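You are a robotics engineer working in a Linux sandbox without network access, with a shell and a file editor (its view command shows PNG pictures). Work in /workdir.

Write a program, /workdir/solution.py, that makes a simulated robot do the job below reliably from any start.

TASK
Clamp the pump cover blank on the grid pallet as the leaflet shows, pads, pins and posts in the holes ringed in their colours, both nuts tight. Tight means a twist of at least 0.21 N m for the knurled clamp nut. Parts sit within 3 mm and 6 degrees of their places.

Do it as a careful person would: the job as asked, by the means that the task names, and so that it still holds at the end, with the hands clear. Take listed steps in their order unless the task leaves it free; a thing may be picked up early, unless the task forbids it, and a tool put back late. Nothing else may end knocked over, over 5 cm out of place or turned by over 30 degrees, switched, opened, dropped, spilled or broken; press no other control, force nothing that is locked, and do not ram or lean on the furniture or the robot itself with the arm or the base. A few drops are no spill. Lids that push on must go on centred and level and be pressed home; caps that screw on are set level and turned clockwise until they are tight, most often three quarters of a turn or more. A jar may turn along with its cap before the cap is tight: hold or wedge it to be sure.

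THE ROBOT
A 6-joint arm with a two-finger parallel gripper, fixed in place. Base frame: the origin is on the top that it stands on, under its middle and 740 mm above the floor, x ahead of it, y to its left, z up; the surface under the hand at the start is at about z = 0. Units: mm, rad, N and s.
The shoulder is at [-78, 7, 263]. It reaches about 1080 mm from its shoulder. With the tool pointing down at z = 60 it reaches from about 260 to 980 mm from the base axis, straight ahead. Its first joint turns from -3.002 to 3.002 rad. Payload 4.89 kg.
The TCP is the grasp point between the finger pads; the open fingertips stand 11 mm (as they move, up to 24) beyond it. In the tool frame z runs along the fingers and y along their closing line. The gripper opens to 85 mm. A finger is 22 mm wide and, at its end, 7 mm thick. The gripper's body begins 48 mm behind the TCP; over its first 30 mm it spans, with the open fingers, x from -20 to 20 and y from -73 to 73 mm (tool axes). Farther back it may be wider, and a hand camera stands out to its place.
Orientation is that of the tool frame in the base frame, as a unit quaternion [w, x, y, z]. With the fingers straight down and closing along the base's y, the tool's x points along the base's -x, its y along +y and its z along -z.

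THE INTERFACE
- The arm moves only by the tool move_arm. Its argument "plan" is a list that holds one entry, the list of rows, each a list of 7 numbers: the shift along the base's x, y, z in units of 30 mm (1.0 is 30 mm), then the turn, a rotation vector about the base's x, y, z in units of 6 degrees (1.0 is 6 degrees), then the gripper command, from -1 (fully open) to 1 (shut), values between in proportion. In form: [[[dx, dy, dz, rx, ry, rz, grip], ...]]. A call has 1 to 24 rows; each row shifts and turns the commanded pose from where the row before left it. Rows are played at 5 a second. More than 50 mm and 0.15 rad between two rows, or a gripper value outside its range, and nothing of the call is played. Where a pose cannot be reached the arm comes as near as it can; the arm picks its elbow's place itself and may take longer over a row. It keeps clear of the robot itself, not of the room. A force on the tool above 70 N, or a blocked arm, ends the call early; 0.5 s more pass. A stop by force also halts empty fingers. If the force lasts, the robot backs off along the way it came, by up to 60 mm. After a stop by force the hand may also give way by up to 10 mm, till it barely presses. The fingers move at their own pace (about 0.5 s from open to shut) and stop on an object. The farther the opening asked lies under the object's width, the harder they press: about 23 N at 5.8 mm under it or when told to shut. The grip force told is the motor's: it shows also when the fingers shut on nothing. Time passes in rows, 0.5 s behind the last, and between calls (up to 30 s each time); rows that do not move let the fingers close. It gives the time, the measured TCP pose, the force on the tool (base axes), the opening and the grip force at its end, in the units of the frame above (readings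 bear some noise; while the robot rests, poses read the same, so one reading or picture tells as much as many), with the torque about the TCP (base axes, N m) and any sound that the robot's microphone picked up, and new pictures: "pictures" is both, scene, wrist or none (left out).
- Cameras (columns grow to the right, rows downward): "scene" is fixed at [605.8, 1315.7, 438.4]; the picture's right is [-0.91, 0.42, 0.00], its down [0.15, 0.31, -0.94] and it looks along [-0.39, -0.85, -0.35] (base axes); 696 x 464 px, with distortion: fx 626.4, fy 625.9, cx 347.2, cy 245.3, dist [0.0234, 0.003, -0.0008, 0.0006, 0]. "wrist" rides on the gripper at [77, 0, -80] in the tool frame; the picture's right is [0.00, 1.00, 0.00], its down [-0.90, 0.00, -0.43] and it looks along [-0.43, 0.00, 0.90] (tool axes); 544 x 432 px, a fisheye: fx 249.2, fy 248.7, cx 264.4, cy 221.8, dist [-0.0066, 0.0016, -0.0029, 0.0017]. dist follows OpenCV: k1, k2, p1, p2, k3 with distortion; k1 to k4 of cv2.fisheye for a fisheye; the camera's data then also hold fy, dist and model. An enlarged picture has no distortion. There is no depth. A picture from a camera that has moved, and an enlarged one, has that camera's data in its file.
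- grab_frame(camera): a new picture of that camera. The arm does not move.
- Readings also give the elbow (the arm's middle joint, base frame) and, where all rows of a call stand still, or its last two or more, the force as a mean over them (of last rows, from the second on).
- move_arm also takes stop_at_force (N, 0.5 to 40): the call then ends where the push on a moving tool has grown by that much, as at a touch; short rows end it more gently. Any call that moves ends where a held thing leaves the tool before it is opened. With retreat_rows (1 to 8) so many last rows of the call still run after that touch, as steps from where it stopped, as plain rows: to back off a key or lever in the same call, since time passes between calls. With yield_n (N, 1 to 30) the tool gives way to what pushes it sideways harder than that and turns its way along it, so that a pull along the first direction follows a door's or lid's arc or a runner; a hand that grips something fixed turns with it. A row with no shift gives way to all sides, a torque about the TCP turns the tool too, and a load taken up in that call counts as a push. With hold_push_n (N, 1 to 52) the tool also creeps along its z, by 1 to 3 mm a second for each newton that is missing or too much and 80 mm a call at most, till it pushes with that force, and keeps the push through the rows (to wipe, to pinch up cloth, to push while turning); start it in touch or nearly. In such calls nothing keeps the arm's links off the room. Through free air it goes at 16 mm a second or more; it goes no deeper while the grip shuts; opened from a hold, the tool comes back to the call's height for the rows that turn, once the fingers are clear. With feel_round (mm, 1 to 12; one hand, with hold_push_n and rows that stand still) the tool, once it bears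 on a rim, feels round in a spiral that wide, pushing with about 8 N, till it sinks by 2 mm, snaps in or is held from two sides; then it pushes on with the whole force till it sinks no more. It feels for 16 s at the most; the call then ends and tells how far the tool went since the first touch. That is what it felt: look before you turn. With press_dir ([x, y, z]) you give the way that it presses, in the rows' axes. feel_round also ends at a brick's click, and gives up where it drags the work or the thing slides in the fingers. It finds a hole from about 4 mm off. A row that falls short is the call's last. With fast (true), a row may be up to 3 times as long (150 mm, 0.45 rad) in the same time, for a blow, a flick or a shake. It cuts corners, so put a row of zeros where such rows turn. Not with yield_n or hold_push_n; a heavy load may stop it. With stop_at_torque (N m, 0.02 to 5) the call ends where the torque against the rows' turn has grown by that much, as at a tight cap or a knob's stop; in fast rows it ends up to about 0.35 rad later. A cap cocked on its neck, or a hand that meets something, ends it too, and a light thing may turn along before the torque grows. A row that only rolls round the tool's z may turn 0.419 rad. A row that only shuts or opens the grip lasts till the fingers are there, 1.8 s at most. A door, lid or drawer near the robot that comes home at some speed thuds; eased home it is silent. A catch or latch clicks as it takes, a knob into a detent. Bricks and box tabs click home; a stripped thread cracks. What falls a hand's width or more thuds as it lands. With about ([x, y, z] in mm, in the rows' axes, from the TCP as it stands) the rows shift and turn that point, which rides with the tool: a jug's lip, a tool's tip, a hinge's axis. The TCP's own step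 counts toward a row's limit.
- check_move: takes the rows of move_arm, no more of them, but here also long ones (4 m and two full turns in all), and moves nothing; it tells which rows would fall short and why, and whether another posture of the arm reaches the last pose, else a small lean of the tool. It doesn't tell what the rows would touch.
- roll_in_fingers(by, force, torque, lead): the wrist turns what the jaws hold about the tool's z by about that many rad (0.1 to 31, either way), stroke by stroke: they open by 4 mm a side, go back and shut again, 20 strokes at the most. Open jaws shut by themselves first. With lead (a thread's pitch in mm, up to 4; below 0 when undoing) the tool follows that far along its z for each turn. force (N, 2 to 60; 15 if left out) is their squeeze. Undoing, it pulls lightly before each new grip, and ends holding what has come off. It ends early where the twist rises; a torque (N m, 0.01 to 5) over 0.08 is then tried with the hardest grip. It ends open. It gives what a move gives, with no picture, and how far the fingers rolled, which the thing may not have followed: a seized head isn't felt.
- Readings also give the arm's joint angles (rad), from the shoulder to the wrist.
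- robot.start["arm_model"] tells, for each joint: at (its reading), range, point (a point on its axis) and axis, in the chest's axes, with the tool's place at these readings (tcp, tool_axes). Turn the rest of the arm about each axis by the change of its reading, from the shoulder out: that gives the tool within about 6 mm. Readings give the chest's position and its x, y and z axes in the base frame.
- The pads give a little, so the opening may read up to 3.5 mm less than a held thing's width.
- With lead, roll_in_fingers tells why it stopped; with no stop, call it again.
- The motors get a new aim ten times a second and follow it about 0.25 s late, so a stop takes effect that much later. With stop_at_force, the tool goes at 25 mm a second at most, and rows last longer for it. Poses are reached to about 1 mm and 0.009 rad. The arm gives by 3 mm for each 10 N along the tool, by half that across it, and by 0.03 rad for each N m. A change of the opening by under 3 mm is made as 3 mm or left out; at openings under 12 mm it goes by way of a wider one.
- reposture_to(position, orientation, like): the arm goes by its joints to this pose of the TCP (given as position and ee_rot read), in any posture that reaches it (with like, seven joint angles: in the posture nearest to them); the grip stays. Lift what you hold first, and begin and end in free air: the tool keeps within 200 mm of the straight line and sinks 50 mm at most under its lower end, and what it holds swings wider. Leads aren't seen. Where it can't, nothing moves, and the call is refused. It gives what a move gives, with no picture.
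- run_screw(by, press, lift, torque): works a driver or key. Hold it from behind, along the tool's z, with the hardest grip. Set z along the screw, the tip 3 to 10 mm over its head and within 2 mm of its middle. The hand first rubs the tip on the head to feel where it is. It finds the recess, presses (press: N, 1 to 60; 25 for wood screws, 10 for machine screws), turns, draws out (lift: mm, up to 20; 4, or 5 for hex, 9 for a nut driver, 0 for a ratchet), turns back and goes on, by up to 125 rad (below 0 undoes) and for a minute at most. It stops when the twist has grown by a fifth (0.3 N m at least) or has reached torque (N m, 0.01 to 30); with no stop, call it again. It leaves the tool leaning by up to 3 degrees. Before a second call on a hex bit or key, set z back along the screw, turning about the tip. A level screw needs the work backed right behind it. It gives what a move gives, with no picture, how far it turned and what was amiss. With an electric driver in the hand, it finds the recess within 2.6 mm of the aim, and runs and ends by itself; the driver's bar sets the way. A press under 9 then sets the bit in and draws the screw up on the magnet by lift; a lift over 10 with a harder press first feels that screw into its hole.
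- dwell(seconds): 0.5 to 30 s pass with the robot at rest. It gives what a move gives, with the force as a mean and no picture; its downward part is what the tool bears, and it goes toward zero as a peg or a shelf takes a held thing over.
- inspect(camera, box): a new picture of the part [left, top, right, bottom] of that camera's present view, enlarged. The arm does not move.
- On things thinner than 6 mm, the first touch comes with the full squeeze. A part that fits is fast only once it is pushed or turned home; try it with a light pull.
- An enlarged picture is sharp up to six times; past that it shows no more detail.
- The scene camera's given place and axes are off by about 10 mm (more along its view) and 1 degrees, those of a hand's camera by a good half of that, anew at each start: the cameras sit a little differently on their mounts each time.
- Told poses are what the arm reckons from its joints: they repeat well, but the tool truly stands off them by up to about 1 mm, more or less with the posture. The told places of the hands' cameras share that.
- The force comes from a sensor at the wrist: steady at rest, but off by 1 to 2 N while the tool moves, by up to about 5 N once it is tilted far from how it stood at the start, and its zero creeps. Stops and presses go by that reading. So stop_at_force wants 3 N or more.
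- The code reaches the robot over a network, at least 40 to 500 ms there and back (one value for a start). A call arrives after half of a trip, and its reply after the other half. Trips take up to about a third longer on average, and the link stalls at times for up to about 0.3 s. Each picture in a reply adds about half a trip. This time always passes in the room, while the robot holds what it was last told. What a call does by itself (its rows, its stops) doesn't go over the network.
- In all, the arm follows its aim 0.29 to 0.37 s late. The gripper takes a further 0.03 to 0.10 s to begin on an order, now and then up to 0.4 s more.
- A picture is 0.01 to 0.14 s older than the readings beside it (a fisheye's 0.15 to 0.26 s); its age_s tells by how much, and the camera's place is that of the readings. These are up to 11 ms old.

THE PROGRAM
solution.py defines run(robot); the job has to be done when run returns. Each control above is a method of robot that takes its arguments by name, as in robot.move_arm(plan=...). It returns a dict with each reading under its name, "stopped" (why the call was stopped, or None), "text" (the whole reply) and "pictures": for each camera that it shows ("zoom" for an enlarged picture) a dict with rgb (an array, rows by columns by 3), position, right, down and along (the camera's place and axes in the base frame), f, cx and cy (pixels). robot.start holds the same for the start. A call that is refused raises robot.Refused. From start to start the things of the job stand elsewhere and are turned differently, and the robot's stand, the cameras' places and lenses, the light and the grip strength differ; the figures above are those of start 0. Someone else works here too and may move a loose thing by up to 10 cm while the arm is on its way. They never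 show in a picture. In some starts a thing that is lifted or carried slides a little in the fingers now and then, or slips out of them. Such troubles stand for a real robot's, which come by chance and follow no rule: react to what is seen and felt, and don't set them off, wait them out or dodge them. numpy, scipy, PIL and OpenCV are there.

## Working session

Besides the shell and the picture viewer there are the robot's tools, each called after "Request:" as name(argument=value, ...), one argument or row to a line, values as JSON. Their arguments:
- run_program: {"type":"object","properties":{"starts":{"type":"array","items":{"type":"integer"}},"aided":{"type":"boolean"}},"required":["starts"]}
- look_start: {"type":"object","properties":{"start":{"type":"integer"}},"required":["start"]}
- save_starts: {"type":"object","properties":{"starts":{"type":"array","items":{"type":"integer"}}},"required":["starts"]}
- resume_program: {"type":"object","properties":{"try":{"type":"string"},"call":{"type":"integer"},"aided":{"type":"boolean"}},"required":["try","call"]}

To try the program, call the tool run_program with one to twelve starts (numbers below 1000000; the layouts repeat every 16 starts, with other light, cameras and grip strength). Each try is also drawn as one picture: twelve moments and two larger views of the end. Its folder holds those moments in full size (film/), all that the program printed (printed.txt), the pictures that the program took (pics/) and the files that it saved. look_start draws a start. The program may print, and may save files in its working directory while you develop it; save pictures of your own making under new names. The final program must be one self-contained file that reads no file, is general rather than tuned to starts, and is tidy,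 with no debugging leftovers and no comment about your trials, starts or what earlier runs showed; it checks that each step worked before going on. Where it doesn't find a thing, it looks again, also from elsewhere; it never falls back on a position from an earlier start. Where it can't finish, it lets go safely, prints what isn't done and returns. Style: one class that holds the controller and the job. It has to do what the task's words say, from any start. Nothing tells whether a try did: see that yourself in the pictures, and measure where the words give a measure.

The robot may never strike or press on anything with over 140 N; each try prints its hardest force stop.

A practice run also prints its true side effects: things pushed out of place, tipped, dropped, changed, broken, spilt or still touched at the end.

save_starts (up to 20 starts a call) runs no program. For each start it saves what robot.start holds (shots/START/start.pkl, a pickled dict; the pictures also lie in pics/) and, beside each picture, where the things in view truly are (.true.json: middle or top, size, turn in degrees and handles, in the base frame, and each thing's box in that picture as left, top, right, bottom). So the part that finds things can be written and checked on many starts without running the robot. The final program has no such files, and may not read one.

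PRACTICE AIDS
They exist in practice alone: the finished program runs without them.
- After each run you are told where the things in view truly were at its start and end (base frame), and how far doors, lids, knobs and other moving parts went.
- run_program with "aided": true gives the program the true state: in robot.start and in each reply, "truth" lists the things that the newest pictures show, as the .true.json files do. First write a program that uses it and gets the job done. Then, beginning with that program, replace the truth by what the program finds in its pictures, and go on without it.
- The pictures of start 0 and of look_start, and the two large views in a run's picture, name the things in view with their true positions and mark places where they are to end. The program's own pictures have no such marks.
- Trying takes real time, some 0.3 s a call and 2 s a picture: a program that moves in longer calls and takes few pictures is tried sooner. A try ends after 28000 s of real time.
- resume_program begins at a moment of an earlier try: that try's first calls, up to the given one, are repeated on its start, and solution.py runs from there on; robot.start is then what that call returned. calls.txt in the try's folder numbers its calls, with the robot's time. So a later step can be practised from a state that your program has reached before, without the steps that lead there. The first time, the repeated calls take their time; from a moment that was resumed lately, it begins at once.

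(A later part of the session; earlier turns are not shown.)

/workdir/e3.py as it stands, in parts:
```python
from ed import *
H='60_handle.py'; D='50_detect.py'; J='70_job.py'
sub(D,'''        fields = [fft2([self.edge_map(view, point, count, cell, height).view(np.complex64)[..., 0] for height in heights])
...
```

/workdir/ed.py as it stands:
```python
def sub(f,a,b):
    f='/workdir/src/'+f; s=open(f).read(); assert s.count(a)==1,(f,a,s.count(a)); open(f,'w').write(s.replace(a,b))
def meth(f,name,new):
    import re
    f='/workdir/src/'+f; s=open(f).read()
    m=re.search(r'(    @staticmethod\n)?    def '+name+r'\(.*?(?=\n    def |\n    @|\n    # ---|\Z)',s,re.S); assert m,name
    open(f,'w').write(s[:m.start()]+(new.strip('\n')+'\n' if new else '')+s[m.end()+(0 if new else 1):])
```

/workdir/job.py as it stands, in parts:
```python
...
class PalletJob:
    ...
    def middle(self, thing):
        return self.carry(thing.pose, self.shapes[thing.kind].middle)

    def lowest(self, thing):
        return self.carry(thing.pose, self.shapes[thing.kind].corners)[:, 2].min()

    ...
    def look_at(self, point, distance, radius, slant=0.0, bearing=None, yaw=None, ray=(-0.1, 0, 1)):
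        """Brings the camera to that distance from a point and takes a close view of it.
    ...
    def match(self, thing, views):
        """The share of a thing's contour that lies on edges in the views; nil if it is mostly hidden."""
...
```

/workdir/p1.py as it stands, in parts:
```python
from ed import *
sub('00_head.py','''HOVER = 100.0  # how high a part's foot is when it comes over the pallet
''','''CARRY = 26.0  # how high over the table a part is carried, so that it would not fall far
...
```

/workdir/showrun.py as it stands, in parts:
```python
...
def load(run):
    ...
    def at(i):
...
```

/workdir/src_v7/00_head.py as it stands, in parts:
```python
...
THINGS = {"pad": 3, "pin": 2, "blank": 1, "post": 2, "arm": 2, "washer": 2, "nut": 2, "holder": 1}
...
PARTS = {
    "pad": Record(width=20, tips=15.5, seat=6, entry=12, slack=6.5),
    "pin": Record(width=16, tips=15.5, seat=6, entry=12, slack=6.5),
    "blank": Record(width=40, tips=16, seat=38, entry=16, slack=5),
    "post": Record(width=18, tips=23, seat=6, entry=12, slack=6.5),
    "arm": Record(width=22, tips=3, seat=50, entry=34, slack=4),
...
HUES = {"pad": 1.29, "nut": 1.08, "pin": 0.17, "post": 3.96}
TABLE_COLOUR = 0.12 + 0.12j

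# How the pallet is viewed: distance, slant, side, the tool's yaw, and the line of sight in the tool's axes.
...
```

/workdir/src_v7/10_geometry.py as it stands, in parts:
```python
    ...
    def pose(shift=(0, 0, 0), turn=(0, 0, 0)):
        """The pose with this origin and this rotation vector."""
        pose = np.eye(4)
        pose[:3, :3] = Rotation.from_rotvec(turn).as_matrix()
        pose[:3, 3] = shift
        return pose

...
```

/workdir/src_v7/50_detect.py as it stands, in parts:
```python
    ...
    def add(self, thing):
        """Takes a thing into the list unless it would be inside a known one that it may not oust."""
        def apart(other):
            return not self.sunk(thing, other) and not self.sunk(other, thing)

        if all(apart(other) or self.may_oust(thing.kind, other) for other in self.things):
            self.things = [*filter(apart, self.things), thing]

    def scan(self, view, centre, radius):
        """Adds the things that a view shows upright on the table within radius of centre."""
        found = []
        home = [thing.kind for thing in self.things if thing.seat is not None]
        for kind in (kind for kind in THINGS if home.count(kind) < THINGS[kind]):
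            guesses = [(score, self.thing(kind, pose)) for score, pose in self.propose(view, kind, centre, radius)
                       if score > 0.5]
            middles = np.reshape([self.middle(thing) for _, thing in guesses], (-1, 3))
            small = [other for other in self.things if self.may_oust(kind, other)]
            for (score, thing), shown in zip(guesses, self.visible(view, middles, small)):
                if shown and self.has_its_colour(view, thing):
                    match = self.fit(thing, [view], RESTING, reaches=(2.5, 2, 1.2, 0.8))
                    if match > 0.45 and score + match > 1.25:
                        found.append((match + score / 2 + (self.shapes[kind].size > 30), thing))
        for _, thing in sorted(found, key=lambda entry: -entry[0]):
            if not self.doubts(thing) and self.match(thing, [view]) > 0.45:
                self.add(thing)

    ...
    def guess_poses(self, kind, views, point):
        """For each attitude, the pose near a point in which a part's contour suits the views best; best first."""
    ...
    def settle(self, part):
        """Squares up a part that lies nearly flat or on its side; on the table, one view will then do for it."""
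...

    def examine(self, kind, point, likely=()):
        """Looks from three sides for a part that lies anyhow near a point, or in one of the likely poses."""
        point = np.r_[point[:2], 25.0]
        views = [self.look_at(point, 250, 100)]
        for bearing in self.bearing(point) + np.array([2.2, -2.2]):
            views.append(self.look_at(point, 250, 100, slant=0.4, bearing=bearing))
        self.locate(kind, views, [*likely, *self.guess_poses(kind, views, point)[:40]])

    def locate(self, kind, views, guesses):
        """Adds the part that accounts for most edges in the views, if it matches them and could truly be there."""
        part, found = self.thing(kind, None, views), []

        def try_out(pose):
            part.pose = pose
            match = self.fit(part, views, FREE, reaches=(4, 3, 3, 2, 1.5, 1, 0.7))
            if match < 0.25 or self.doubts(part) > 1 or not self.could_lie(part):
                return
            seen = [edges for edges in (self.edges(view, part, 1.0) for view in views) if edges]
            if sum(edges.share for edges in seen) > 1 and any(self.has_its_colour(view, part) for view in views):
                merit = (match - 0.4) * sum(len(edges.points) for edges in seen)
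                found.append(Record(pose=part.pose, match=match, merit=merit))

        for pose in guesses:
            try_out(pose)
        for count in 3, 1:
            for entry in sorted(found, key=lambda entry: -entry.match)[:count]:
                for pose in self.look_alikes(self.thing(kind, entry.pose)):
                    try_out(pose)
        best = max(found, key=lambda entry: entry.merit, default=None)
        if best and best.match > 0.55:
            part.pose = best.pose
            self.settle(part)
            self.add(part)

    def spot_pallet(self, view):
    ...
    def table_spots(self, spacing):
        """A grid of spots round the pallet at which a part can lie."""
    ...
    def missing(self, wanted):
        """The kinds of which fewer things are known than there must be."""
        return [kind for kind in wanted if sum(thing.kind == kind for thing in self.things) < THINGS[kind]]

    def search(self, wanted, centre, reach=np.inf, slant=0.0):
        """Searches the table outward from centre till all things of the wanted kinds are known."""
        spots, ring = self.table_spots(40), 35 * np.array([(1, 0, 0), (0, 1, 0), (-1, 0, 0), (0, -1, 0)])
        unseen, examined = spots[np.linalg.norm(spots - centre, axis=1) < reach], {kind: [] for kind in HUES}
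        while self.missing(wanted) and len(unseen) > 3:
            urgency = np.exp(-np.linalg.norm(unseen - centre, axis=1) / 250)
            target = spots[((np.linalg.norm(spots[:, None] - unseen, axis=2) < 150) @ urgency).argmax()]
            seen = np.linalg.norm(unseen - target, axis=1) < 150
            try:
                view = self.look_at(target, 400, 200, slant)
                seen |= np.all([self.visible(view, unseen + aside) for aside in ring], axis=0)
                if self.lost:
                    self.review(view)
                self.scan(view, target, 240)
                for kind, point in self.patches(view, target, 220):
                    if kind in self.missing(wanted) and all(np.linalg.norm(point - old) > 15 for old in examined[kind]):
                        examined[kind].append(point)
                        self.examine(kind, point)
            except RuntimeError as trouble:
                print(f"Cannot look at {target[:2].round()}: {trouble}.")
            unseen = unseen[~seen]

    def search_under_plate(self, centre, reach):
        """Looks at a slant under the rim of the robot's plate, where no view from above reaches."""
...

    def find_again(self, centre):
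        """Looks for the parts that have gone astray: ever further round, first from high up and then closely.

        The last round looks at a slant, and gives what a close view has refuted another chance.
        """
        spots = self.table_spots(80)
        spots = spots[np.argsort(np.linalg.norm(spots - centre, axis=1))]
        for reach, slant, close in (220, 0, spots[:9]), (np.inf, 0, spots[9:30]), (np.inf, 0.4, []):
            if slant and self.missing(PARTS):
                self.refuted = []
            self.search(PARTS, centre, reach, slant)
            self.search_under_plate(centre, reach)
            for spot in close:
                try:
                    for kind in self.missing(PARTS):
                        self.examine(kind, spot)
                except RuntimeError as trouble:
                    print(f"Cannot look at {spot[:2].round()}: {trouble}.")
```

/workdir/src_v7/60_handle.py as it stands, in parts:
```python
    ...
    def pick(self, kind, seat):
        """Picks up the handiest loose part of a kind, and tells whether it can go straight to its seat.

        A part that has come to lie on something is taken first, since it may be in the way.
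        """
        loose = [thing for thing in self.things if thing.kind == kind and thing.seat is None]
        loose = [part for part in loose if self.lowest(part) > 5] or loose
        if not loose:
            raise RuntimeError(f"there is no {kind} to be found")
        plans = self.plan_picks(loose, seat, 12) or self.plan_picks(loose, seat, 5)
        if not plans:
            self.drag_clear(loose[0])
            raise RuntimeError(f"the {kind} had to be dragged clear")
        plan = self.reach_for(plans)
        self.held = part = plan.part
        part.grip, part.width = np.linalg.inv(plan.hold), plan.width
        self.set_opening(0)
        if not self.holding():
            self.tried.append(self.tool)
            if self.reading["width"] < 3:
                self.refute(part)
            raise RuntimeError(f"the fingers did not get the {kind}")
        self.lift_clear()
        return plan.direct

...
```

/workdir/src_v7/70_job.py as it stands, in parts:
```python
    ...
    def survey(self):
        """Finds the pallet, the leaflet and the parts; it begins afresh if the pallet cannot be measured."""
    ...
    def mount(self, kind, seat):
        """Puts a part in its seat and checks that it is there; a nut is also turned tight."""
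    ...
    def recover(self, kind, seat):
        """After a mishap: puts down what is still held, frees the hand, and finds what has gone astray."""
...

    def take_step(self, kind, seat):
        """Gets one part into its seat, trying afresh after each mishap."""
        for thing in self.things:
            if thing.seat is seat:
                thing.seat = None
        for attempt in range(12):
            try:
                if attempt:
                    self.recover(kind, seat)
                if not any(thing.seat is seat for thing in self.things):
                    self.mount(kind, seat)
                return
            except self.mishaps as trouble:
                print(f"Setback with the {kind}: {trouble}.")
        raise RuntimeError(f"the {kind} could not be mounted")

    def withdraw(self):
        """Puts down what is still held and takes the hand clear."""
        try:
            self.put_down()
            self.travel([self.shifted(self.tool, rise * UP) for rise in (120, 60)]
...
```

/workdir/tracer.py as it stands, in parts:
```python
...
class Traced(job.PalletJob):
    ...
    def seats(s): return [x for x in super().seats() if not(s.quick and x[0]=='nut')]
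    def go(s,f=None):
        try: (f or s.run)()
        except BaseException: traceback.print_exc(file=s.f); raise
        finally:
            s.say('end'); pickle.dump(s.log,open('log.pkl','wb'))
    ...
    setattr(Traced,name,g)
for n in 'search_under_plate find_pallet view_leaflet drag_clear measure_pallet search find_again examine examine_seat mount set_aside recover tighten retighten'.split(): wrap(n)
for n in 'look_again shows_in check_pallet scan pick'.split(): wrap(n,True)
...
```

View /workdir/t.png

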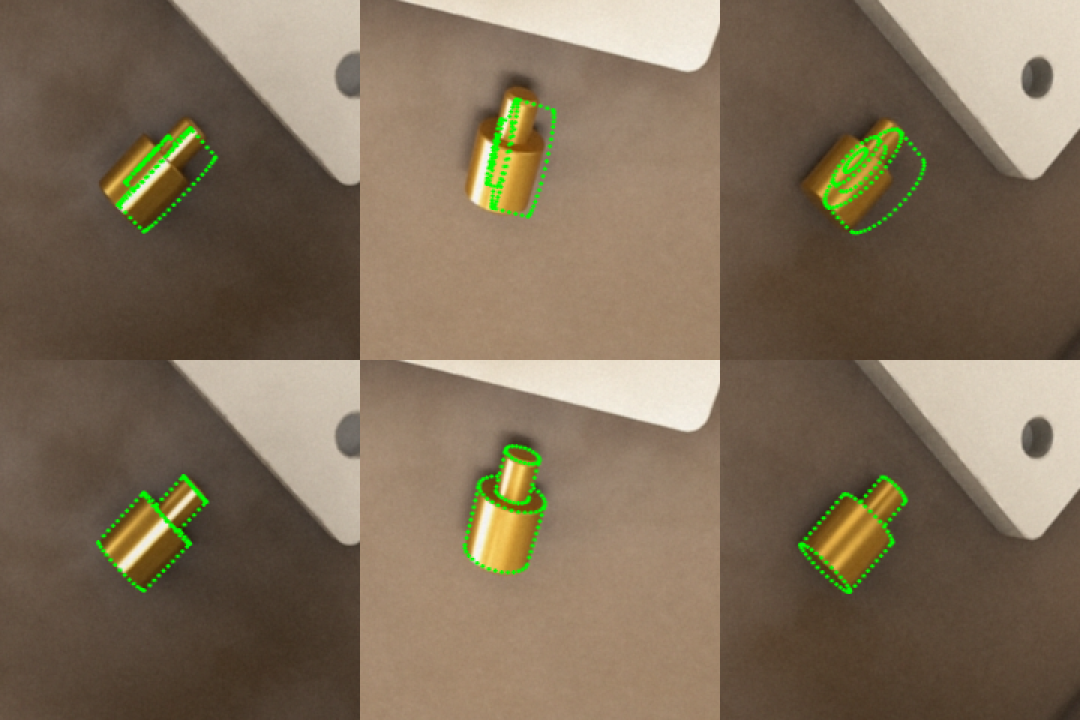

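```bash
cd /workdir && cat ed.py && grep -n "locate(\|seat is None" src/*.py && cat > e1.py <<'EOF'
from ed import *
sub('00_head.py','''TABLE_COLOUR = 0.12 + 0.12j
''','''ALIKE = {"pad": "nut", "nut": "pad"}  # the kinds that their hues do not tell apart
TABLE_COLOUR = 0.12 + 0.12j
''')
meth('50_detect.py','examine','''    def examine(self, kind, point, likely=()):
        """Looks from three sides for a part that lies anyhow near a point, or in one of the likely poses."""
        point = np.r_[point[:2], 25.0]
        views = [self.look_at(point, 250, 100)]
        for bearing in self.bearing(point) + np.array([2.2, -2.2]):
            views.append(self.look_at(point, 250, 100, slant=0.4, bearing=bearing))
        self.identify(kind, views, point, likely)

    def identify(self, kind, views, point, likely):
        """Adds the part that the views show near a point, unless one of like colour suits them better there."""
        part = self.locate(kind, views, point, likely)
        if part and kind in ALIKE and not self.all_home(ALIKE[kind]):
            rival = self.locate(ALIKE[kind], views, self.middle(part))
            if rival and self.match(rival, views) > self.match(part, views):
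                self.add(rival)
        if part:
            self.add(part)
''')
sub('50_detect.py','''    def locate(self, kind, views, guesses):
        """Adds the part that accounts for most edges in the views, if it matches them and could truly be there."""
''','''    def locate(self, kind, views, point, likely=()):
        """The part that accounts for most edges near a point, if it matches the views and could truly be there."""
''')
sub('50_detect.py','''        for pose in guesses:
            try_out(pose)
''','''        for pose in [*likely, *self.guess_poses(kind, views, point)[:40]]:
            try_out(pose)
''')
sub('50_detect.py','''        if best and best.match > 0.55:
            part.pose = best.pose
            self.settle(part)
            self.add(part)
''','''        if not best or best.match <= 0.55:
            return None
        part.pose = best.pose
        self.settle(part)
        return part
''')
sub('50_detect.py','''        home = [thing.kind for thing in self.things if thing.seat is not None]
        for kind in (kind for kind in THINGS if home.count(kind) < THINGS[kind]):
''','''        for kind in (kind for kind in THINGS if not self.all_home(kind)):
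''')
sub('50_detect.py','''    def search(self, wanted, centre''','''    def all_home(self, kind):
        return sum(thing.kind == kind and thing.seat is not None for thing in self.things) >= THINGS[kind]

    def loose(self, kinds):
        """The known things of these kinds that are not in a seat."""
        return [thing for thing in self.things if thing.kind in kinds and thing.seat is None]

    def search(self, wanted, centre''')
meth('50_detect.py','find_again','''    def search_afresh(self, centre):
        """Searches at a slant as if no loose part were known or refuted, since one may have been taken for another."""
        doubted, self.refuted = self.loose(PARTS), []
        self.things = [thing for thing in self.things if thing.kind not in PARTS or thing.seat is not None]
        try:
            self.search(PARTS, centre, slant=0.4)
        finally:
            for part in doubted:
                if self.missing([part.kind]):
                    self.add(part)
        self.search_under_plate(centre, np.inf)

    def find_again(self, centre):
        """Looks for the parts that have gone astray: ever further round, first from high up and then closely."""
        spots = self.table_spots(80)
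        spots = spots[np.argsort(np.linalg.norm(spots - centre, axis=1))]
        for reach, close in (220, spots[:9]), (np.inf, spots[9:30]):
            self.search(PARTS, centre, reach)
            self.search_under_plate(centre, reach)
            for spot in close:
                try:
                    for kind in self.missing(PARTS):
                        self.examine(kind, spot)
                except RuntimeError as trouble:
                    print(f"Cannot look at {spot[:2].round()}: {trouble}.")
        if self.missing(PARTS):
            self.search_afresh(centre)
''')
sub('60_handle.py','''        loose = [thing for thing in self.things if thing.kind == kind and thing.seat is None]
        loose = [part for part in loose if self.lowest(part) > 5] or loose
''','''        loose = [part for part in self.loose([kind]) if self.lowest(part) > 5] or self.loose([kind])
''')
meth('70_job.py','take_step','''    def take_step(self, kind, seat):
        """Gets one part into its seat, trying afresh after each mishap; three vain searches in a row end it."""
        for thing in self.things:
            if thing.seat is seat:
                thing.seat = None
        vain_searches = 0
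        for attempt in range(12):
            try:
                if attempt:
                    self.recover(kind, seat)
                    vain_searches = 0 if self.loose([kind]) else vain_searches + 1
                if not any(thing.seat is seat for thing in self.things):
                    self.mount(kind, seat)
                return
            except self.mishaps as trouble:
                print(f"Setback with the {kind}: {trouble}.")
            if vain_searches == 3:
                break
        raise RuntimeError(f"the {kind} could not be mounted")
''')
EOF
python3 e1.py && ./build.sh && diff job_v7.py job.py | head -170
```

```text
def sub(f,a,b):
    f='/workdir/src/'+f; s=open(f).read(); assert s.count(a)==1,(f,a,s.count(a)); open(f,'w').write(s.replace(a,b))
def meth(f,name,new):
    import re
    f='/workdir/src/'+f; s=open(f).read()
    m=re.search(r'(    @staticmethod\n)?    def '+name+r'\(.*?(?=\n    def |\n    @|\n    # ---|\Z)',s,re.S); assert m,name
    open(f,'w').write(s[:m.start()]+(new.strip('\n')+'\n' if new else '')+s[m.end()+(0 if new else 1):])
src/50_detect.py:111:        return kind not in ROUND and other.kind in ROUND and other.seat is None
src/50_detect.py:142:            edges = part.kind in PARTS and part.seat is None and self.edges(view, part, 1.0)
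src/50_detect.py:230:        self.locate(kind, views, [*likely, *self.guess_poses(kind, views, point)[:40]])
src/50_detect.py:232:    def locate(self, kind, views, guesses):
src/60_handle.py:190:        loose = [thing for thing in self.things if thing.kind == kind and thing.seat is None]
1767 job.py
54a55
> ALIKE = {"pad": "nut", "nut": "pad"}  # the kinds that their hues do not tell apart
885,886c886
<         home = [thing.kind for thing in self.things if thing.seat is not None]
<         for kind in (kind for kind in THINGS if home.count(kind) < THINGS[kind]):
---
>         for kind in (kind for kind in THINGS if not self.all_home(kind)):
991c991
<         self.locate(kind, views, [*likely, *self.guess_poses(kind, views, point)[:40]])
---
>         self.identify(kind, views, point, likely)
993,994c993,1004
<     def locate(self, kind, views, guesses):
<         """Adds the part that accounts for most edges in the views, if it matches them and could truly be there."""
---
>     def identify(self, kind, views, point, likely):
>         """Adds the part that the views show near a point, unless one of like colour suits them better there."""
>         part = self.locate(kind, views, point, likely)
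>         if part and kind in ALIKE and not self.all_home(ALIKE[kind]):
>             rival = self.locate(ALIKE[kind], views, self.middle(part))
>             if rival and self.match(rival, views) > self.match(part, views):
>                 self.add(rival)
>         if part:
>             self.add(part)
> 
>     def locate(self, kind, views, point, likely=()):
>         """The part that accounts for most edges near a point, if it matches the views and could truly be there."""
1007c1017
<         for pose in guesses:
---
>         for pose in [*likely, *self.guess_poses(kind, views, point)[:40]]:
1014,1017c1024,1028
<         if best and best.match > 0.55:
<             part.pose = best.pose
<             self.settle(part)
<             self.add(part)
---
>         if not best or best.match <= 0.55:
>             return None
>         part.pose = best.pose
>         self.settle(part)
>         return part
1106a1118,1124
>     def all_home(self, kind):
>         return sum(thing.kind == kind and thing.seat is not None for thing in self.things) >= THINGS[kind]
> 
>     def loose(self, kinds):
>         """The known things of these kinds that are not in a seat."""
>         return [thing for thing in self.things if thing.kind in kinds and thing.seat is None]
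> 
1141,1142c1159,1169
<     def find_again(self, centre):
<         """Looks for the parts that have gone astray: ever further round, first from high up and then closely.
---
>     def search_afresh(self, centre):
>         """Searches at a slant as if no loose part were known or refuted, since one may have been taken for another."""
>         doubted, self.refuted = self.loose(PARTS), []
>         self.things = [thing for thing in self.things if thing.kind not in PARTS or thing.seat is not None]
>         try:
>             self.search(PARTS, centre, slant=0.4)
>         finally:
>             for part in doubted:
>                 if self.missing([part.kind]):
>                     self.add(part)
>         self.search_under_plate(centre, np.inf)
1144,1145c1171,1172
<         The last round looks at a slant, and gives what a close view has refuted another chance.
<         """
---
>     def find_again(self, centre):
>         """Looks for the parts that have gone astray: ever further round, first from high up and then closely."""
1148,1151c1175,1176
<         for reach, slant, close in (220, 0, spots[:9]), (np.inf, 0, spots[9:30]), (np.inf, 0.4, []):
<             if slant and self.missing(PARTS):
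<                 self.refuted = []
<             self.search(PARTS, centre, reach, slant)
---
>         for reach, close in (220, spots[:9]), (np.inf, spots[9:30]):
>             self.search(PARTS, centre, reach)
1158a1184,1185
>         if self.missing(PARTS):
>             self.search_afresh(centre)
1348,1349c1375
<         loose = [thing for thing in self.things if thing.kind == kind and thing.seat is None]
<         loose = [part for part in loose if self.lowest(part) > 5] or loose
---
>         loose = [part for part in self.loose([kind]) if self.lowest(part) > 5] or self.loose([kind])
1696c1722
<         """Gets one part into its seat, trying afresh after each mishap."""
---
>         """Gets one part into its seat, trying afresh after each mishap; three vain searches in a row end it."""
1699a1726
>         vain_searches = 0
1703a1731
>                     vain_searches = 0 if self.loose([kind]) else vain_searches + 1
1708a1737,1738
>             if vain_searches == 3:
>                 break
```

```bash
cd /workdir && cat > t_u3.py <<'EOF'
from showrun import *
import glob,re
cases=[]
for f in sorted(glob.glob('runs/*/trace.txt'),reverse=True):
    if not os.path.exists(f[:-9]+'log.pkl'): continue
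    L=open(f).read().split('\n')
    for a,b in zip(L,L[1:]):
        m=re.search(r'examine (pad|nut)',a); n=re.search(r'add (pad|nut) \[([^\]]*)\] tilt (\d+) m\S+ pic(\d+) (.*)',b)
        if m and n and len(b)-len(b[b.index(']')+1:].lstrip())>len(a)-len(a[a.index(']')+1:].lstrip()): cases.append((f.split('/')[1],n[1],np.array(n[2].split(),float),int(n[3]),int(n[4]),n[5]))
if sys.argv[1]=='n': print(len(cases),[c[1] for c in cases].count('pad')); sys.exit()
runs=sorted({c[0] for c in cases},reverse=True)[int(sys.argv[1])::2]
for run in runs:
    try: j,at,log=load(run)
    except Exception as e: print(run,'skip',e); continue
    for r,kind,P,tilt,i,err in [c for c in cases if c[0]==run][:3]:
        try: views=[at(k) for k in (i-2,i-1,i)]
        except Exception as e: print(run,'skip',repr(e)); continue
        out=[]
        for k in 'pad','nut':
            p=j.locate(k,views,P); out.append((k,None if p is None else (round(j.match(p,views),2),int(np.linalg.norm(j.middle(p)-P)))))
        print(run,i,kind,'z',P[2],'tilt',tilt,err[:50],out,flush=True)
    del j,at,log
EOF
python3 t_u3.py n; (OMP_NUM_THREADS=1 timeout 560 python3 t_u3.py 0 > u3_0.txt 2>&1 & OMP_NUM_THREADS=1 timeout 560 python3 t_u3.py 1 > u3_1.txt 2>&1; wait); cat u3_0.txt u3_1.txt | cut -c1-170
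```

```text
103 69
044_start4008 20 nut z 14.98 tilt 90 err [284.62 152.42   7.98] tilt 0 [('pad', (0.76, 5)), ('nut', (0.45, 0))]
040_start59 30 nut z 6.75 tilt 0 err [ 0.53  0.65 -0.25] tilt 0 [('pad', None), ('nut', (0.85, 0))]
032_start45 24 pad z 9.89 tilt 90 err [-0.63 -0.07 -0.11] tilt 90 [('pad', (0.79, 0)), ('nut', (0.6, 6))]
032_start45 31 pad z 9.89 tilt 90 err [-0.94  0.38 -0.11] tilt 90 [('pad', (0.79, 0)), ('nut', None)]
032_start45 44 pad z 9.88 tilt 90 err [-0.81  0.17 -0.12] tilt 90 [('pad', (0.86, 0)), ('nut', (0.53, 5))]
032_start41 24 pad z 9.87 tilt 90 err [ 0.55 -0.07 -0.13] tilt 90 [('pad', (0.74, 0)), ('nut', (0.65, 11))]
032_start41 29 pad z 34.08 tilt 0 err [-0.01  1.03  0.08] tilt 0 [('pad', (0.78, 0)), ('nut', None)]
032_start41 39 pad z 9.89 tilt 90 err [ 0.32  0.09 -0.11] tilt 90 [('pad', (0.81, 0)), ('nut', (0.6, 9))]
032_start35 26 pad z 28.22 tilt 90 err [0.76 0.62 0.22] tilt 90 [('pad', (0.73, 0)), ('nut', (0.53, 10))]
032_start35 116 nut z 24.84 tilt 0 err [ 0.46  0.48 -0.16] tilt 0 [('pad', None), ('nut', (0.83, 0))]
032_start32 27 pad z 22.87 tilt 0 err [-0.95  0.    0.87] tilt 0 [('pad', (0.88, 0)), ('nut', (0.6, 121))]
032_start32 32 pad z 34.82 tilt 0 err [-0.53 -0.23  0.82] tilt 0 [('pad', (0.87, 0)), ('nut', None)]
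032_start32 40 pad z 9.89 tilt 90 err [-0.82 -0.19 -0.11] tilt 90 [('pad', (0.83, 0)), ('nut', (0.49, 5))]
030_start1016 20 pad z 9.87 tilt 90 err [ 0.63  0.82 -0.13] tilt 90 [('pad', (0.8, 0)), ('nut', None)]
025_start29 26 pad z 9.89 tilt 90 err [ 0.57  0.82 -0.11] tilt 90 [('pad', (0.81, 0)), ('nut', (0.55, 10))]
025_start29 37 pad z 9.88 tilt 90 err [ 0.52  1.31 -0.12] tilt 90 [('pad', (0.82, 0)), ('nut', (0.62, 9))]
025_start29 138 nut z 6.75 tilt 180 err [-0.22  1.78 -0.25] tilt 180 [('pad', (0.53, 8)), ('nut', (0.74, 0))]
025_start27 28 pad z 34.92 tilt 0 err [ 0.06 -0.27  0.92] tilt 0 [('pad', (0.85, 0)), ('nut', None)]
025_start27 39 pad z 9.88 tilt 90 err [-0.37 -0.89 -0.12] tilt 90 [('pad', (0.78, 0)), ('nut', None)]
025_start27 44 pad z 9.88 tilt 90 err [ 0.84 -0.82 -0.12] tilt 90 [('pad', (0.79, 0)), ('nut', (0.61, 5))]
025_start22 25 pad z 16.45 tilt 0 err [ 0.01 -0.05  0.45] tilt 0 [('pad', (0.82, 0)), ('nut', None)]
025_start22 107 nut z 24.78 tilt 0 err [ 0.02  1.38 -0.22] tilt 0 [('pad', None), ('nut', (0.77, 0))]
025_start22 114 nut z 6.75 tilt 180 err [-0.28  1.15 -0.25] tilt 180 [('pad', (0.55, 9)), ('nut', (0.78, 0))]
025_start18 27 pad z 9.89 tilt 90 err [ 0.42 -0.41 -0.11] tilt 90 [('pad', (0.83, 0)), ('nut', None)]
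025_start18 41 pad z 9.87 tilt 90 err [ 0.27 -0.71 -0.13] tilt 90 [('pad', (0.84, 0)), ('nut', (0.56, 6))]
025_start18 140 nut z 89.98 tilt 0 err [ 0.3  -0.66 -0.02] tilt 0 [('pad', None), ('nut', (0.87, 0))]
024_start29 25 pad z 21.85 tilt 0 err [ 0.53  1.39 -0.15] tilt 0 [('pad', (0.83, 0)), ('nut', None)]
024_start23 24 pad z 9.87 tilt 90 err [-0.34 -0.29 -0.13] tilt 90 [('pad', (0.77, 0)), ('nut', None)]
041_start2002 29 nut z 82.67 tilt 62 err [-268.12   39.73   75.67] tilt 0 [('pad', None), ('nut', None)]
032_start47 24 pad z 9.88 tilt 90 err [-0.42  0.98 -0.12] tilt 90 [('pad', (0.78, 0)), ('nut', None)]
032_start47 30 pad z 22.17 tilt 0 err [-0.38  0.56  0.17] tilt 0 [('pad', (0.77, 0)), ('nut', None)]
032_start47 38 pad z 9.87 tilt 90 err [-0.92  0.18 -0.13] tilt 90 [('pad', (0.79, 0)), ('nut', (0.55, 8))]
032_start43 28 pad z 9.88 tilt 90 err [ 0.35  0.81 -0.12] tilt 90 [('pad', (0.81, 0)), ('nut', None)]
032_start43 34 pad z 22.52 tilt 0 err [0.64 0.27 0.52] tilt 0 [('pad', (0.79, 0)), ('nut', None)]
032_start36 26 pad z 21.7 tilt 0 err [ 0.58  1.3  -0.3 ] tilt 0 [('pad', (0.79, 0)), ('nut', None)]
032_start36 31 pad z 9.88 tilt 90 err [-0.01  0.31 -0.12] tilt 90 [('pad', (0.75, 0)), ('nut', None)]
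032_start36 39 pad z 9.87 tilt 90 err [ 0.15 -0.02 -0.13] tilt 90 [('pad', (0.79, 0)), ('nut', (0.56, 9))]
032_start33 27 pad z 9.88 tilt 90 err [ 0.41 -0.14 -0.12] tilt 90 [('pad', (0.77, 0)), ('nut', None)]
032_start33 32 pad z 9.87 tilt 90 err [ 1.13  0.03 -0.13] tilt 90 [('pad', (0.74, 0)), ('nut', (0.43, 9))]
032_start33 40 pad z 9.89 tilt 90 err [ 0.06  0.12 -0.11] tilt 90 [('pad', (0.76, 0)), ('nut', (0.57, 8))]
030_start1017 30 pad z 9.88 tilt 90 err [ 0.35  0.   -0.12] tilt 90 [('pad', (0.78, 0)), ('nut', None)]
030_start1012 31 pad z 9.88 tilt 90 err [ 0.11  0.45 -0.12] tilt 90 [('pad', (0.74, 0)), ('nut', None)]
025_start28 36 pad z 9.89 tilt 90 err [ 0.3  -1.34 -0.11] tilt 90 [('pad', (0.78, 0)), ('nut', (0.5, 6))]
025_start28 134 nut z 89.32 tilt 0 err [ 0.5  -0.92 -0.68] tilt 0 [('pad', None), ('nut', (0.87, 0))]
025_start28 141 nut z 6.75 tilt 0 err [ 0.64 -0.98 -0.25] tilt 0 [('pad', None), ('nut', (0.83, 0))]
025_start23 24 pad z 16.45 tilt 0 err [ 0.2  -0.53  0.45] tilt 0 [('pad', (0.84, 0)), ('nut', None)]
025_start23 154 nut z 89.3 tilt 0 err [ 0.38 -0.36 -0.7 ] tilt 0 [('pad', None), ('nut', (0.86, 0))]
025_start23 161 nut z 25.76 tilt 0 err [ 0.46 -0.83  0.76] tilt 0 [('pad', None), ('nut', (0.81, 0))]
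025_start19 27 pad z 9.88 tilt 90 err [ 0.69 -0.24 -0.12] tilt 90 [('pad', (0.77, 0)), ('nut', None)]
025_start19 38 pad z 9.87 tilt 90 err [ 1.28 -0.54 -0.13] tilt 90 [('pad', (0.85, 0)), ('nut', (0.62, 11))]
025_start17 24 pad z 9.89 tilt 90 err [-1.22 -0.63 -0.11] tilt 90 [('pad', (0.8, 0)), ('nut', (0.5, 7))]
025_start17 35 pad z 9.87 tilt 90 err [-0.91 -0.14 -0.13] tilt 90 [('pad', (0.79, 0)), ('nut', (0.57, 11))]
025_start17 107 nut z 90.17 tilt 0 err [-0.4  -0.22  0.17] tilt 0 [('pad', None), ('nut', (0.83, 0))]
024_start26 30 pad z 9.88 tilt 90 err [-0.47 -1.95 -0.12] tilt 90 [('pad', (0.79, 0)), ('nut', None)]
024_start26 127 nut z 89.76 tilt 0 err [-0.06 -0.91 -0.24] tilt 0 [('pad', None), ('nut', (0.89, 0))]
024_start26 134 nut z 6.75 tilt 0 err [-0.17 -0.27 -0.25] tilt 0 [('pad', None), ('nut', (0.81, 0))]
024_start22 25 pad z 34.17 tilt 0 err [0.65 0.27 0.17] tilt 0 [('pad', (0.86, 0)), ('nut', None)]
024_start18 27 pad z 9.88 tilt 90 err [ 0.52 -0.81 -0.12] tilt 90 [('pad', (0.72, 0)), ('nut', (0.61, 5))]
```

```bash
cd /workdir && cat > e2.py <<'EOF'
from ed import *
meth('50_detect.py','search_afresh','''    def search_afresh(self, centre):
        """Searches at a slant as if nothing loose were known or refuted, since one thing may pass for another."""
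        doubted, self.refuted = self.loose(THINGS), []
        self.things = [thing for thing in self.things if not any(thing is other for other in doubted)]
        try:
            self.search(THINGS, centre, slant=0.4)
        finally:
            for thing in doubted:
                if self.missing([thing.kind]):
                    self.add(thing)
        self.search_under_plate(centre, np.inf)
''')
EOF
python3 e2.py && ./build.sh && sed -i "s/for n in 'search_under_plate /for n in 'search_afresh search_under_plate /" tracer.py && cat > solution.py <<'EOF'
import sys; sys.path.insert(0,'/workdir')
from tracer import *
def run(robot):
    t=Traced(robot)
    def f():
        alike=dict(job.ALIKE); job.ALIKE.clear()
        t.survey()
        show=lambda: print([(x.kind,t.middle(x).round().tolist()) for x in t.things],t.missing(job.THINGS))
        show()
        t.search_afresh(t.pallet.pose[:3,3]); show()
        job.ALIKE.update(alike)
        for s in t.seats()[:3]: t.take_step(*s)
        show()
    t.go(f)
EOF
```

```text
1767 job.py
```

Request:
run_program(
  starts=[4008,4024],
  aided=true,
)

```text
start 4008: the program ran to its end; ended at 719 s after 290 calls; force stops 0; side effects: none; picture: runs/045_start4008/film.png
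truly, at the start (base frame, mm): rest pad middle [404.0, 337.0, 16.0], turned 3.0 degrees; rest pad middle [565.0, 332.0, 10.0], turned 45.0 degrees; rest pad middle [440.0, -11.0, 16.0], turned -107.0 degrees; locating pin middle [668.0, 175.0, 24.0], turned -119.0 degrees; locating pin middle [330.0, 259.0, 24.0], turned -118.0 degrees; heel post middle [615.0, 151.0, 26.0], turned 35.0 degrees; heel post middle [549.0, 8.0, 26.0], turned -109.0 degrees; pump cover blank middle [247.0, -44.0, 17.0], turned -150.0 degrees; clamp arm middle [415.0, -80.0, 8.0], turned -49.0 degrees; thick washer middle [380.0, -129.0, 5.0], turned -94.0 degrees; clamp arm middle [196.0, -173.0, 8.0], turned -14.0 degrees; thick washer middle [334.0, -245.0, 5.0], turned -45.0 degrees; knurled clamp nut middle [279.0, 178.0, 7.0], turned 49.0 degrees; knurled clamp nut middle [327.0, -185.0, 7.0], turned -157.0 degrees; pallet leaflet middle [646.0, -81.0, 133.0], turned -135.0 degrees; grid pallet middle [440.0, 126.0, 42.0], turned -135.0 degrees
truly, at the end (base frame, mm): rest pad middle [442.0, 173.0, 22.0], turned -110.0 degrees; rest pad middle [417.0, 99.0, 22.0], turned -115.0 degrees; rest pad middle [491.0, 124.0, 22.0], turned -92.0 degrees; locating pin middle [668.0, 175.0, 24.0], turned -119.0 degrees; locating pin middle [330.0, 259.0, 24.0], turned -118.0 degrees; heel post middle [615.0, 151.0, 26.0], turned 35.0 degrees; heel post middle [549.0, 8.0, 26.0], turned -109.0 degrees; pump cover blank middle [247.0, -44.0, 17.0], turned -150.0 degrees; clamp arm middle [415.0, -80.0, 8.0], turned -49.0 degrees; thick washer middle [380.0, -129.0, 5.0], turned -94.0 degrees; clamp arm middle [196.0, -173.0, 8.0], turned -14.0 degrees; thick washer middle [334.0,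 -245.0, 5.0], turned -45.0 degrees; knurled clamp nut middle [279.0, 178.0, 7.0], turned 49.0 degrees; knurled clamp nut middle [327.0, -185.0, 7.0], turned -157.0 degrees; grid pallet middle [440.0, 126.0, 42.0], turned -135.0 degrees; pallet leaflet middle [646.0, -81.0, 133.0], turned -135.0 degrees
Cannot look at [697. 661.]: no free way leads there.
[('stand', [0.0, -44.0, 165.0]), ('pallet', [440.0, 126.0, 42.0]), ('leaflet', [757.0, -187.0, 750.0]), ('arm', [415.0, -80.0, 8.0]), ('pad', [405.0, 338.0, 16.0]), ('pad', [440.0, -11.0, 16.0]), ('post', [550.0, 8.0, 26.0]), ('post', [616.0, 151.0, 26.0]), ('pin', [668.0, 175.0, 24.0]), ('nut', [281.0, 178.0, 7.0]), ('pin', [330.0, 260.0, 24.0]), ('nut', [564.0, 331.0, 15.0]), ('blank', [246.0, -44.0, 17.0]), ('washer', [379.0, -129.0, 5.0]), ('nut', [327.0, -185.0, 7.0]), ('washer', [333.0, -246.0, 5.0]), ('holder', [651.0, 307.0, 9.0]), ('arm', [197.0, -173.0, 8.0])] ['pad']
[('stand', [0.0, -44.0, 165.0]), ('pallet', [440.0, 126.0, 42.0]), ('leaflet', [757.0, -187.0, 750.0]), ('arm', [415.0, -78.0, 8.0]), ('post', [615.0, 152.0, 26.0]), ('pad', [404.0, 338.0, 16.0]), ('pad', [440.0, -10.0, 16.0]), ('post', [550.0, 9.0, 26.0]), ('nut', [280.0, 179.0, 7.0]), ('pin', [330.0, 260.0, 24.0]), ('holder', [651.0, 307.0, 9.0]), ('pin', [668.0, 175.0, 24.0]), ('pad', [566.0, 332.0, 10.0]), ('nut', [566.0, 336.0, 29.0]), ('blank', [246.0, -44.0, 17.0]), ('arm', [196.0, -173.0, 8.0]), ('washer', [333.0, -245.0, 5.0]), ('nut', [326.0, -184.0, 7.0]), ('washer', [380.0, -129.0, 5.0])] []
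Setback with the pad: the fingers did not get the pad.
[('stand', [0.0, -44.0, 165.0]), ('pallet', [440.0, 126.0, 42.0]), ('leaflet', [757.0, -187.0, 750.0]), ('arm', [415.0, -78.0, 8.0]), ('post', [615.0, 152.0, 26.0]), ('pad', [492.0, 124.0, 23.0]), ('post', [550.0, 9.0, 26.0]), ('nut', [280.0, 179.0, 7.0]), ('pin', [330.0, 260.0, 24.0]), ('holder', [651.0, 307.0, 9.0]), ('pin', [668.0, 175.0, 24.0]), ('pad', [417.0, 99.0, 23.0]), ('nut', [566.0, 336.0, 29.0]), ('blank', [246.0, -44.0, 17.0]), ('arm', [196.0, -173.0, 8.0]), ('washer', [333.0, -245.0, 5.0]), ('nut', [326.0, -184.0, 7.0]), ('washer', [380.0, -129.0, 5.0]), ('pad', [442.0, 173.0, 23.0])] []

start 4024: the program ran to its end; ended at 391 s after 175 calls; force stops 0; side effects: none; picture: runs/045_start4024/film.png
truly, at the start (base frame, mm): rest pad middle [404.0, 337.0, 16.0], turned 3.0 degrees; rest pad middle [565.0, 332.0, 10.0], turned 45.0 degrees; rest pad middle [440.0, -11.0, 16.0], turned -107.0 degrees; locating pin middle [668.0, 175.0, 24.0], turned -119.0 degrees; locating pin middle [330.0, 259.0, 24.0], turned -118.0 degrees; heel post middle [615.0, 151.0, 26.0], turned 35.0 degrees; heel post middle [549.0, 8.0, 26.0], turned -109.0 degrees; pump cover blank middle [247.0, -44.0, 17.0], turned -150.0 degrees; clamp arm middle [415.0, -80.0, 8.0], turned -49.0 degrees; thick washer middle [380.0, -129.0, 5.0], turned -94.0 degrees; clamp arm middle [196.0, -173.0, 8.0], turned -14.0 degrees; thick washer middle [334.0, -245.0, 5.0], turned -45.0 degrees; knurled clamp nut middle [279.0, 178.0, 7.0], turned 49.0 degrees; knurled clamp nut middle [327.0, -185.0, 7.0], turned -157.0 degrees
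truly, at the end (base frame, mm): rest pad middle [492.0, 124.0, 22.0], turned -27.0 degrees; rest pad middle [417.0, 99.0, 22.0], turned -118.0 degrees; rest pad middle [442.0, 173.0, 22.0], turned -47.0 degrees; locating pin middle [668.0, 175.0, 24.0], turned -119.0 degrees; locating pin middle [330.0, 259.0, 24.0], turned -118.0 degrees; heel post middle [615.0, 151.0, 26.0], turned 35.0 degrees; heel post middle [549.0, 8.0, 26.0], turned -109.0 degrees; pump cover blank middle [247.0, -44.0, 17.0], turned -150.0 degrees; clamp arm middle [415.0, -80.0, 8.0], turned -49.0 degrees; thick washer middle [380.0, -129.0, 5.0], turned -94.0 degrees; clamp arm middle [196.0, -173.0, 8.0], turned -14.0 degrees; thick washer middle [334.0, -245.0, 5.0], turned -45.0 degrees; knurled clamp nut middle [279.0, 178.0, 7.0], turned 49.0 degrees; knurled clamp nut middle [327.0, -185.0, 7.0], turned -157.0 degrees; grid pallet middle [440.0, 126.0, 42.0], turned -135.0 degrees; pallet leaflet middle [646.0, -81.0, 133.0], turned -135.0 degrees
[('stand', [0.0, -44.0, 165.0]), ('pallet', [440.0, 125.0, 42.0]), ('leaflet', [757.0, -187.0, 750.0]), ('arm', [415.0, -81.0, 8.0]), ('blank', [248.0, -45.0, 17.0]), ('pad', [440.0, -12.0, 16.0]), ('pad', [405.0, 336.0, 16.0]), ('post', [616.0, 150.0, 26.0]), ('post', [550.0, 7.0, 26.0]), ('pin', [669.0, 174.0, 24.0]), ('nut', [279.0, 178.0, 7.0]), ('pin', [331.0, 258.0, 24.0]), ('pad', [566.0, 331.0, 10.0]), ('holder', [651.0, 307.0, 9.0]), ('arm', [196.0, -174.0, 8.0]), ('washer', [380.0, -130.0, 5.0]), ('washer', [334.0, -247.0, 5.0]), ('nut', [326.0, -186.0, 7.0])] []
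[('stand', [0.0, -44.0, 165.0]), ('pallet', [440.0, 125.0, 42.0]), ('leaflet', [757.0, -187.0, 750.0]), ('holder', [650.0, 305.0, 9.0]), ('arm', [415.0, -81.0, 8.0]), ('pad', [440.0, -12.0, 16.0]), ('nut', [280.0, 178.0, 7.0]), ('pad', [405.0, 336.0, 16.0]), ('post', [550.0, 7.0, 26.0]), ('post', [616.0, 150.0, 26.0]), ('pad', [565.0, 331.0, 10.0]), ('pin', [330.0, 259.0, 24.0]), ('blank', [247.0, -45.0, 17.0]), ('arm', [197.0, -174.0, 8.0]), ('washer', [381.0, -130.0, 5.0]), ('washer', [334.0, -247.0, 5.0]), ('nut', [328.0, -185.0, 7.0]), ('pin', [668.0, 174.0, 24.0])] []
[('stand', [0.0, -44.0, 165.0]), ('pallet', [439.0, 125.0, 42.0]), ('leaflet', [757.0, -187.0, 750.0]), ('holder', [650.0, 305.0, 9.0]), ('arm', [415.0, -81.0, 8.0]), ('pad', [441.0, 173.0, 23.0]), ('nut', [280.0, 178.0, 7.0]), ('pad', [491.0, 123.0, 23.0]), ('post', [550.0, 7.0, 26.0]), ('post', [616.0, 150.0, 26.0]), ('pad', [417.0, 98.0, 23.0]), ('pin', [330.0, 259.0, 24.0]), ('blank', [247.0, -45.0, 17.0]), ('arm', [197.0, -174.0, 8.0]), ('washer', [381.0, -130.0, 5.0]), ('washer', [334.0, -247.0, 5.0]), ('nut', [328.0, -185.0, 7.0]), ('pin', [668.0, 174.0, 24.0])] []
```

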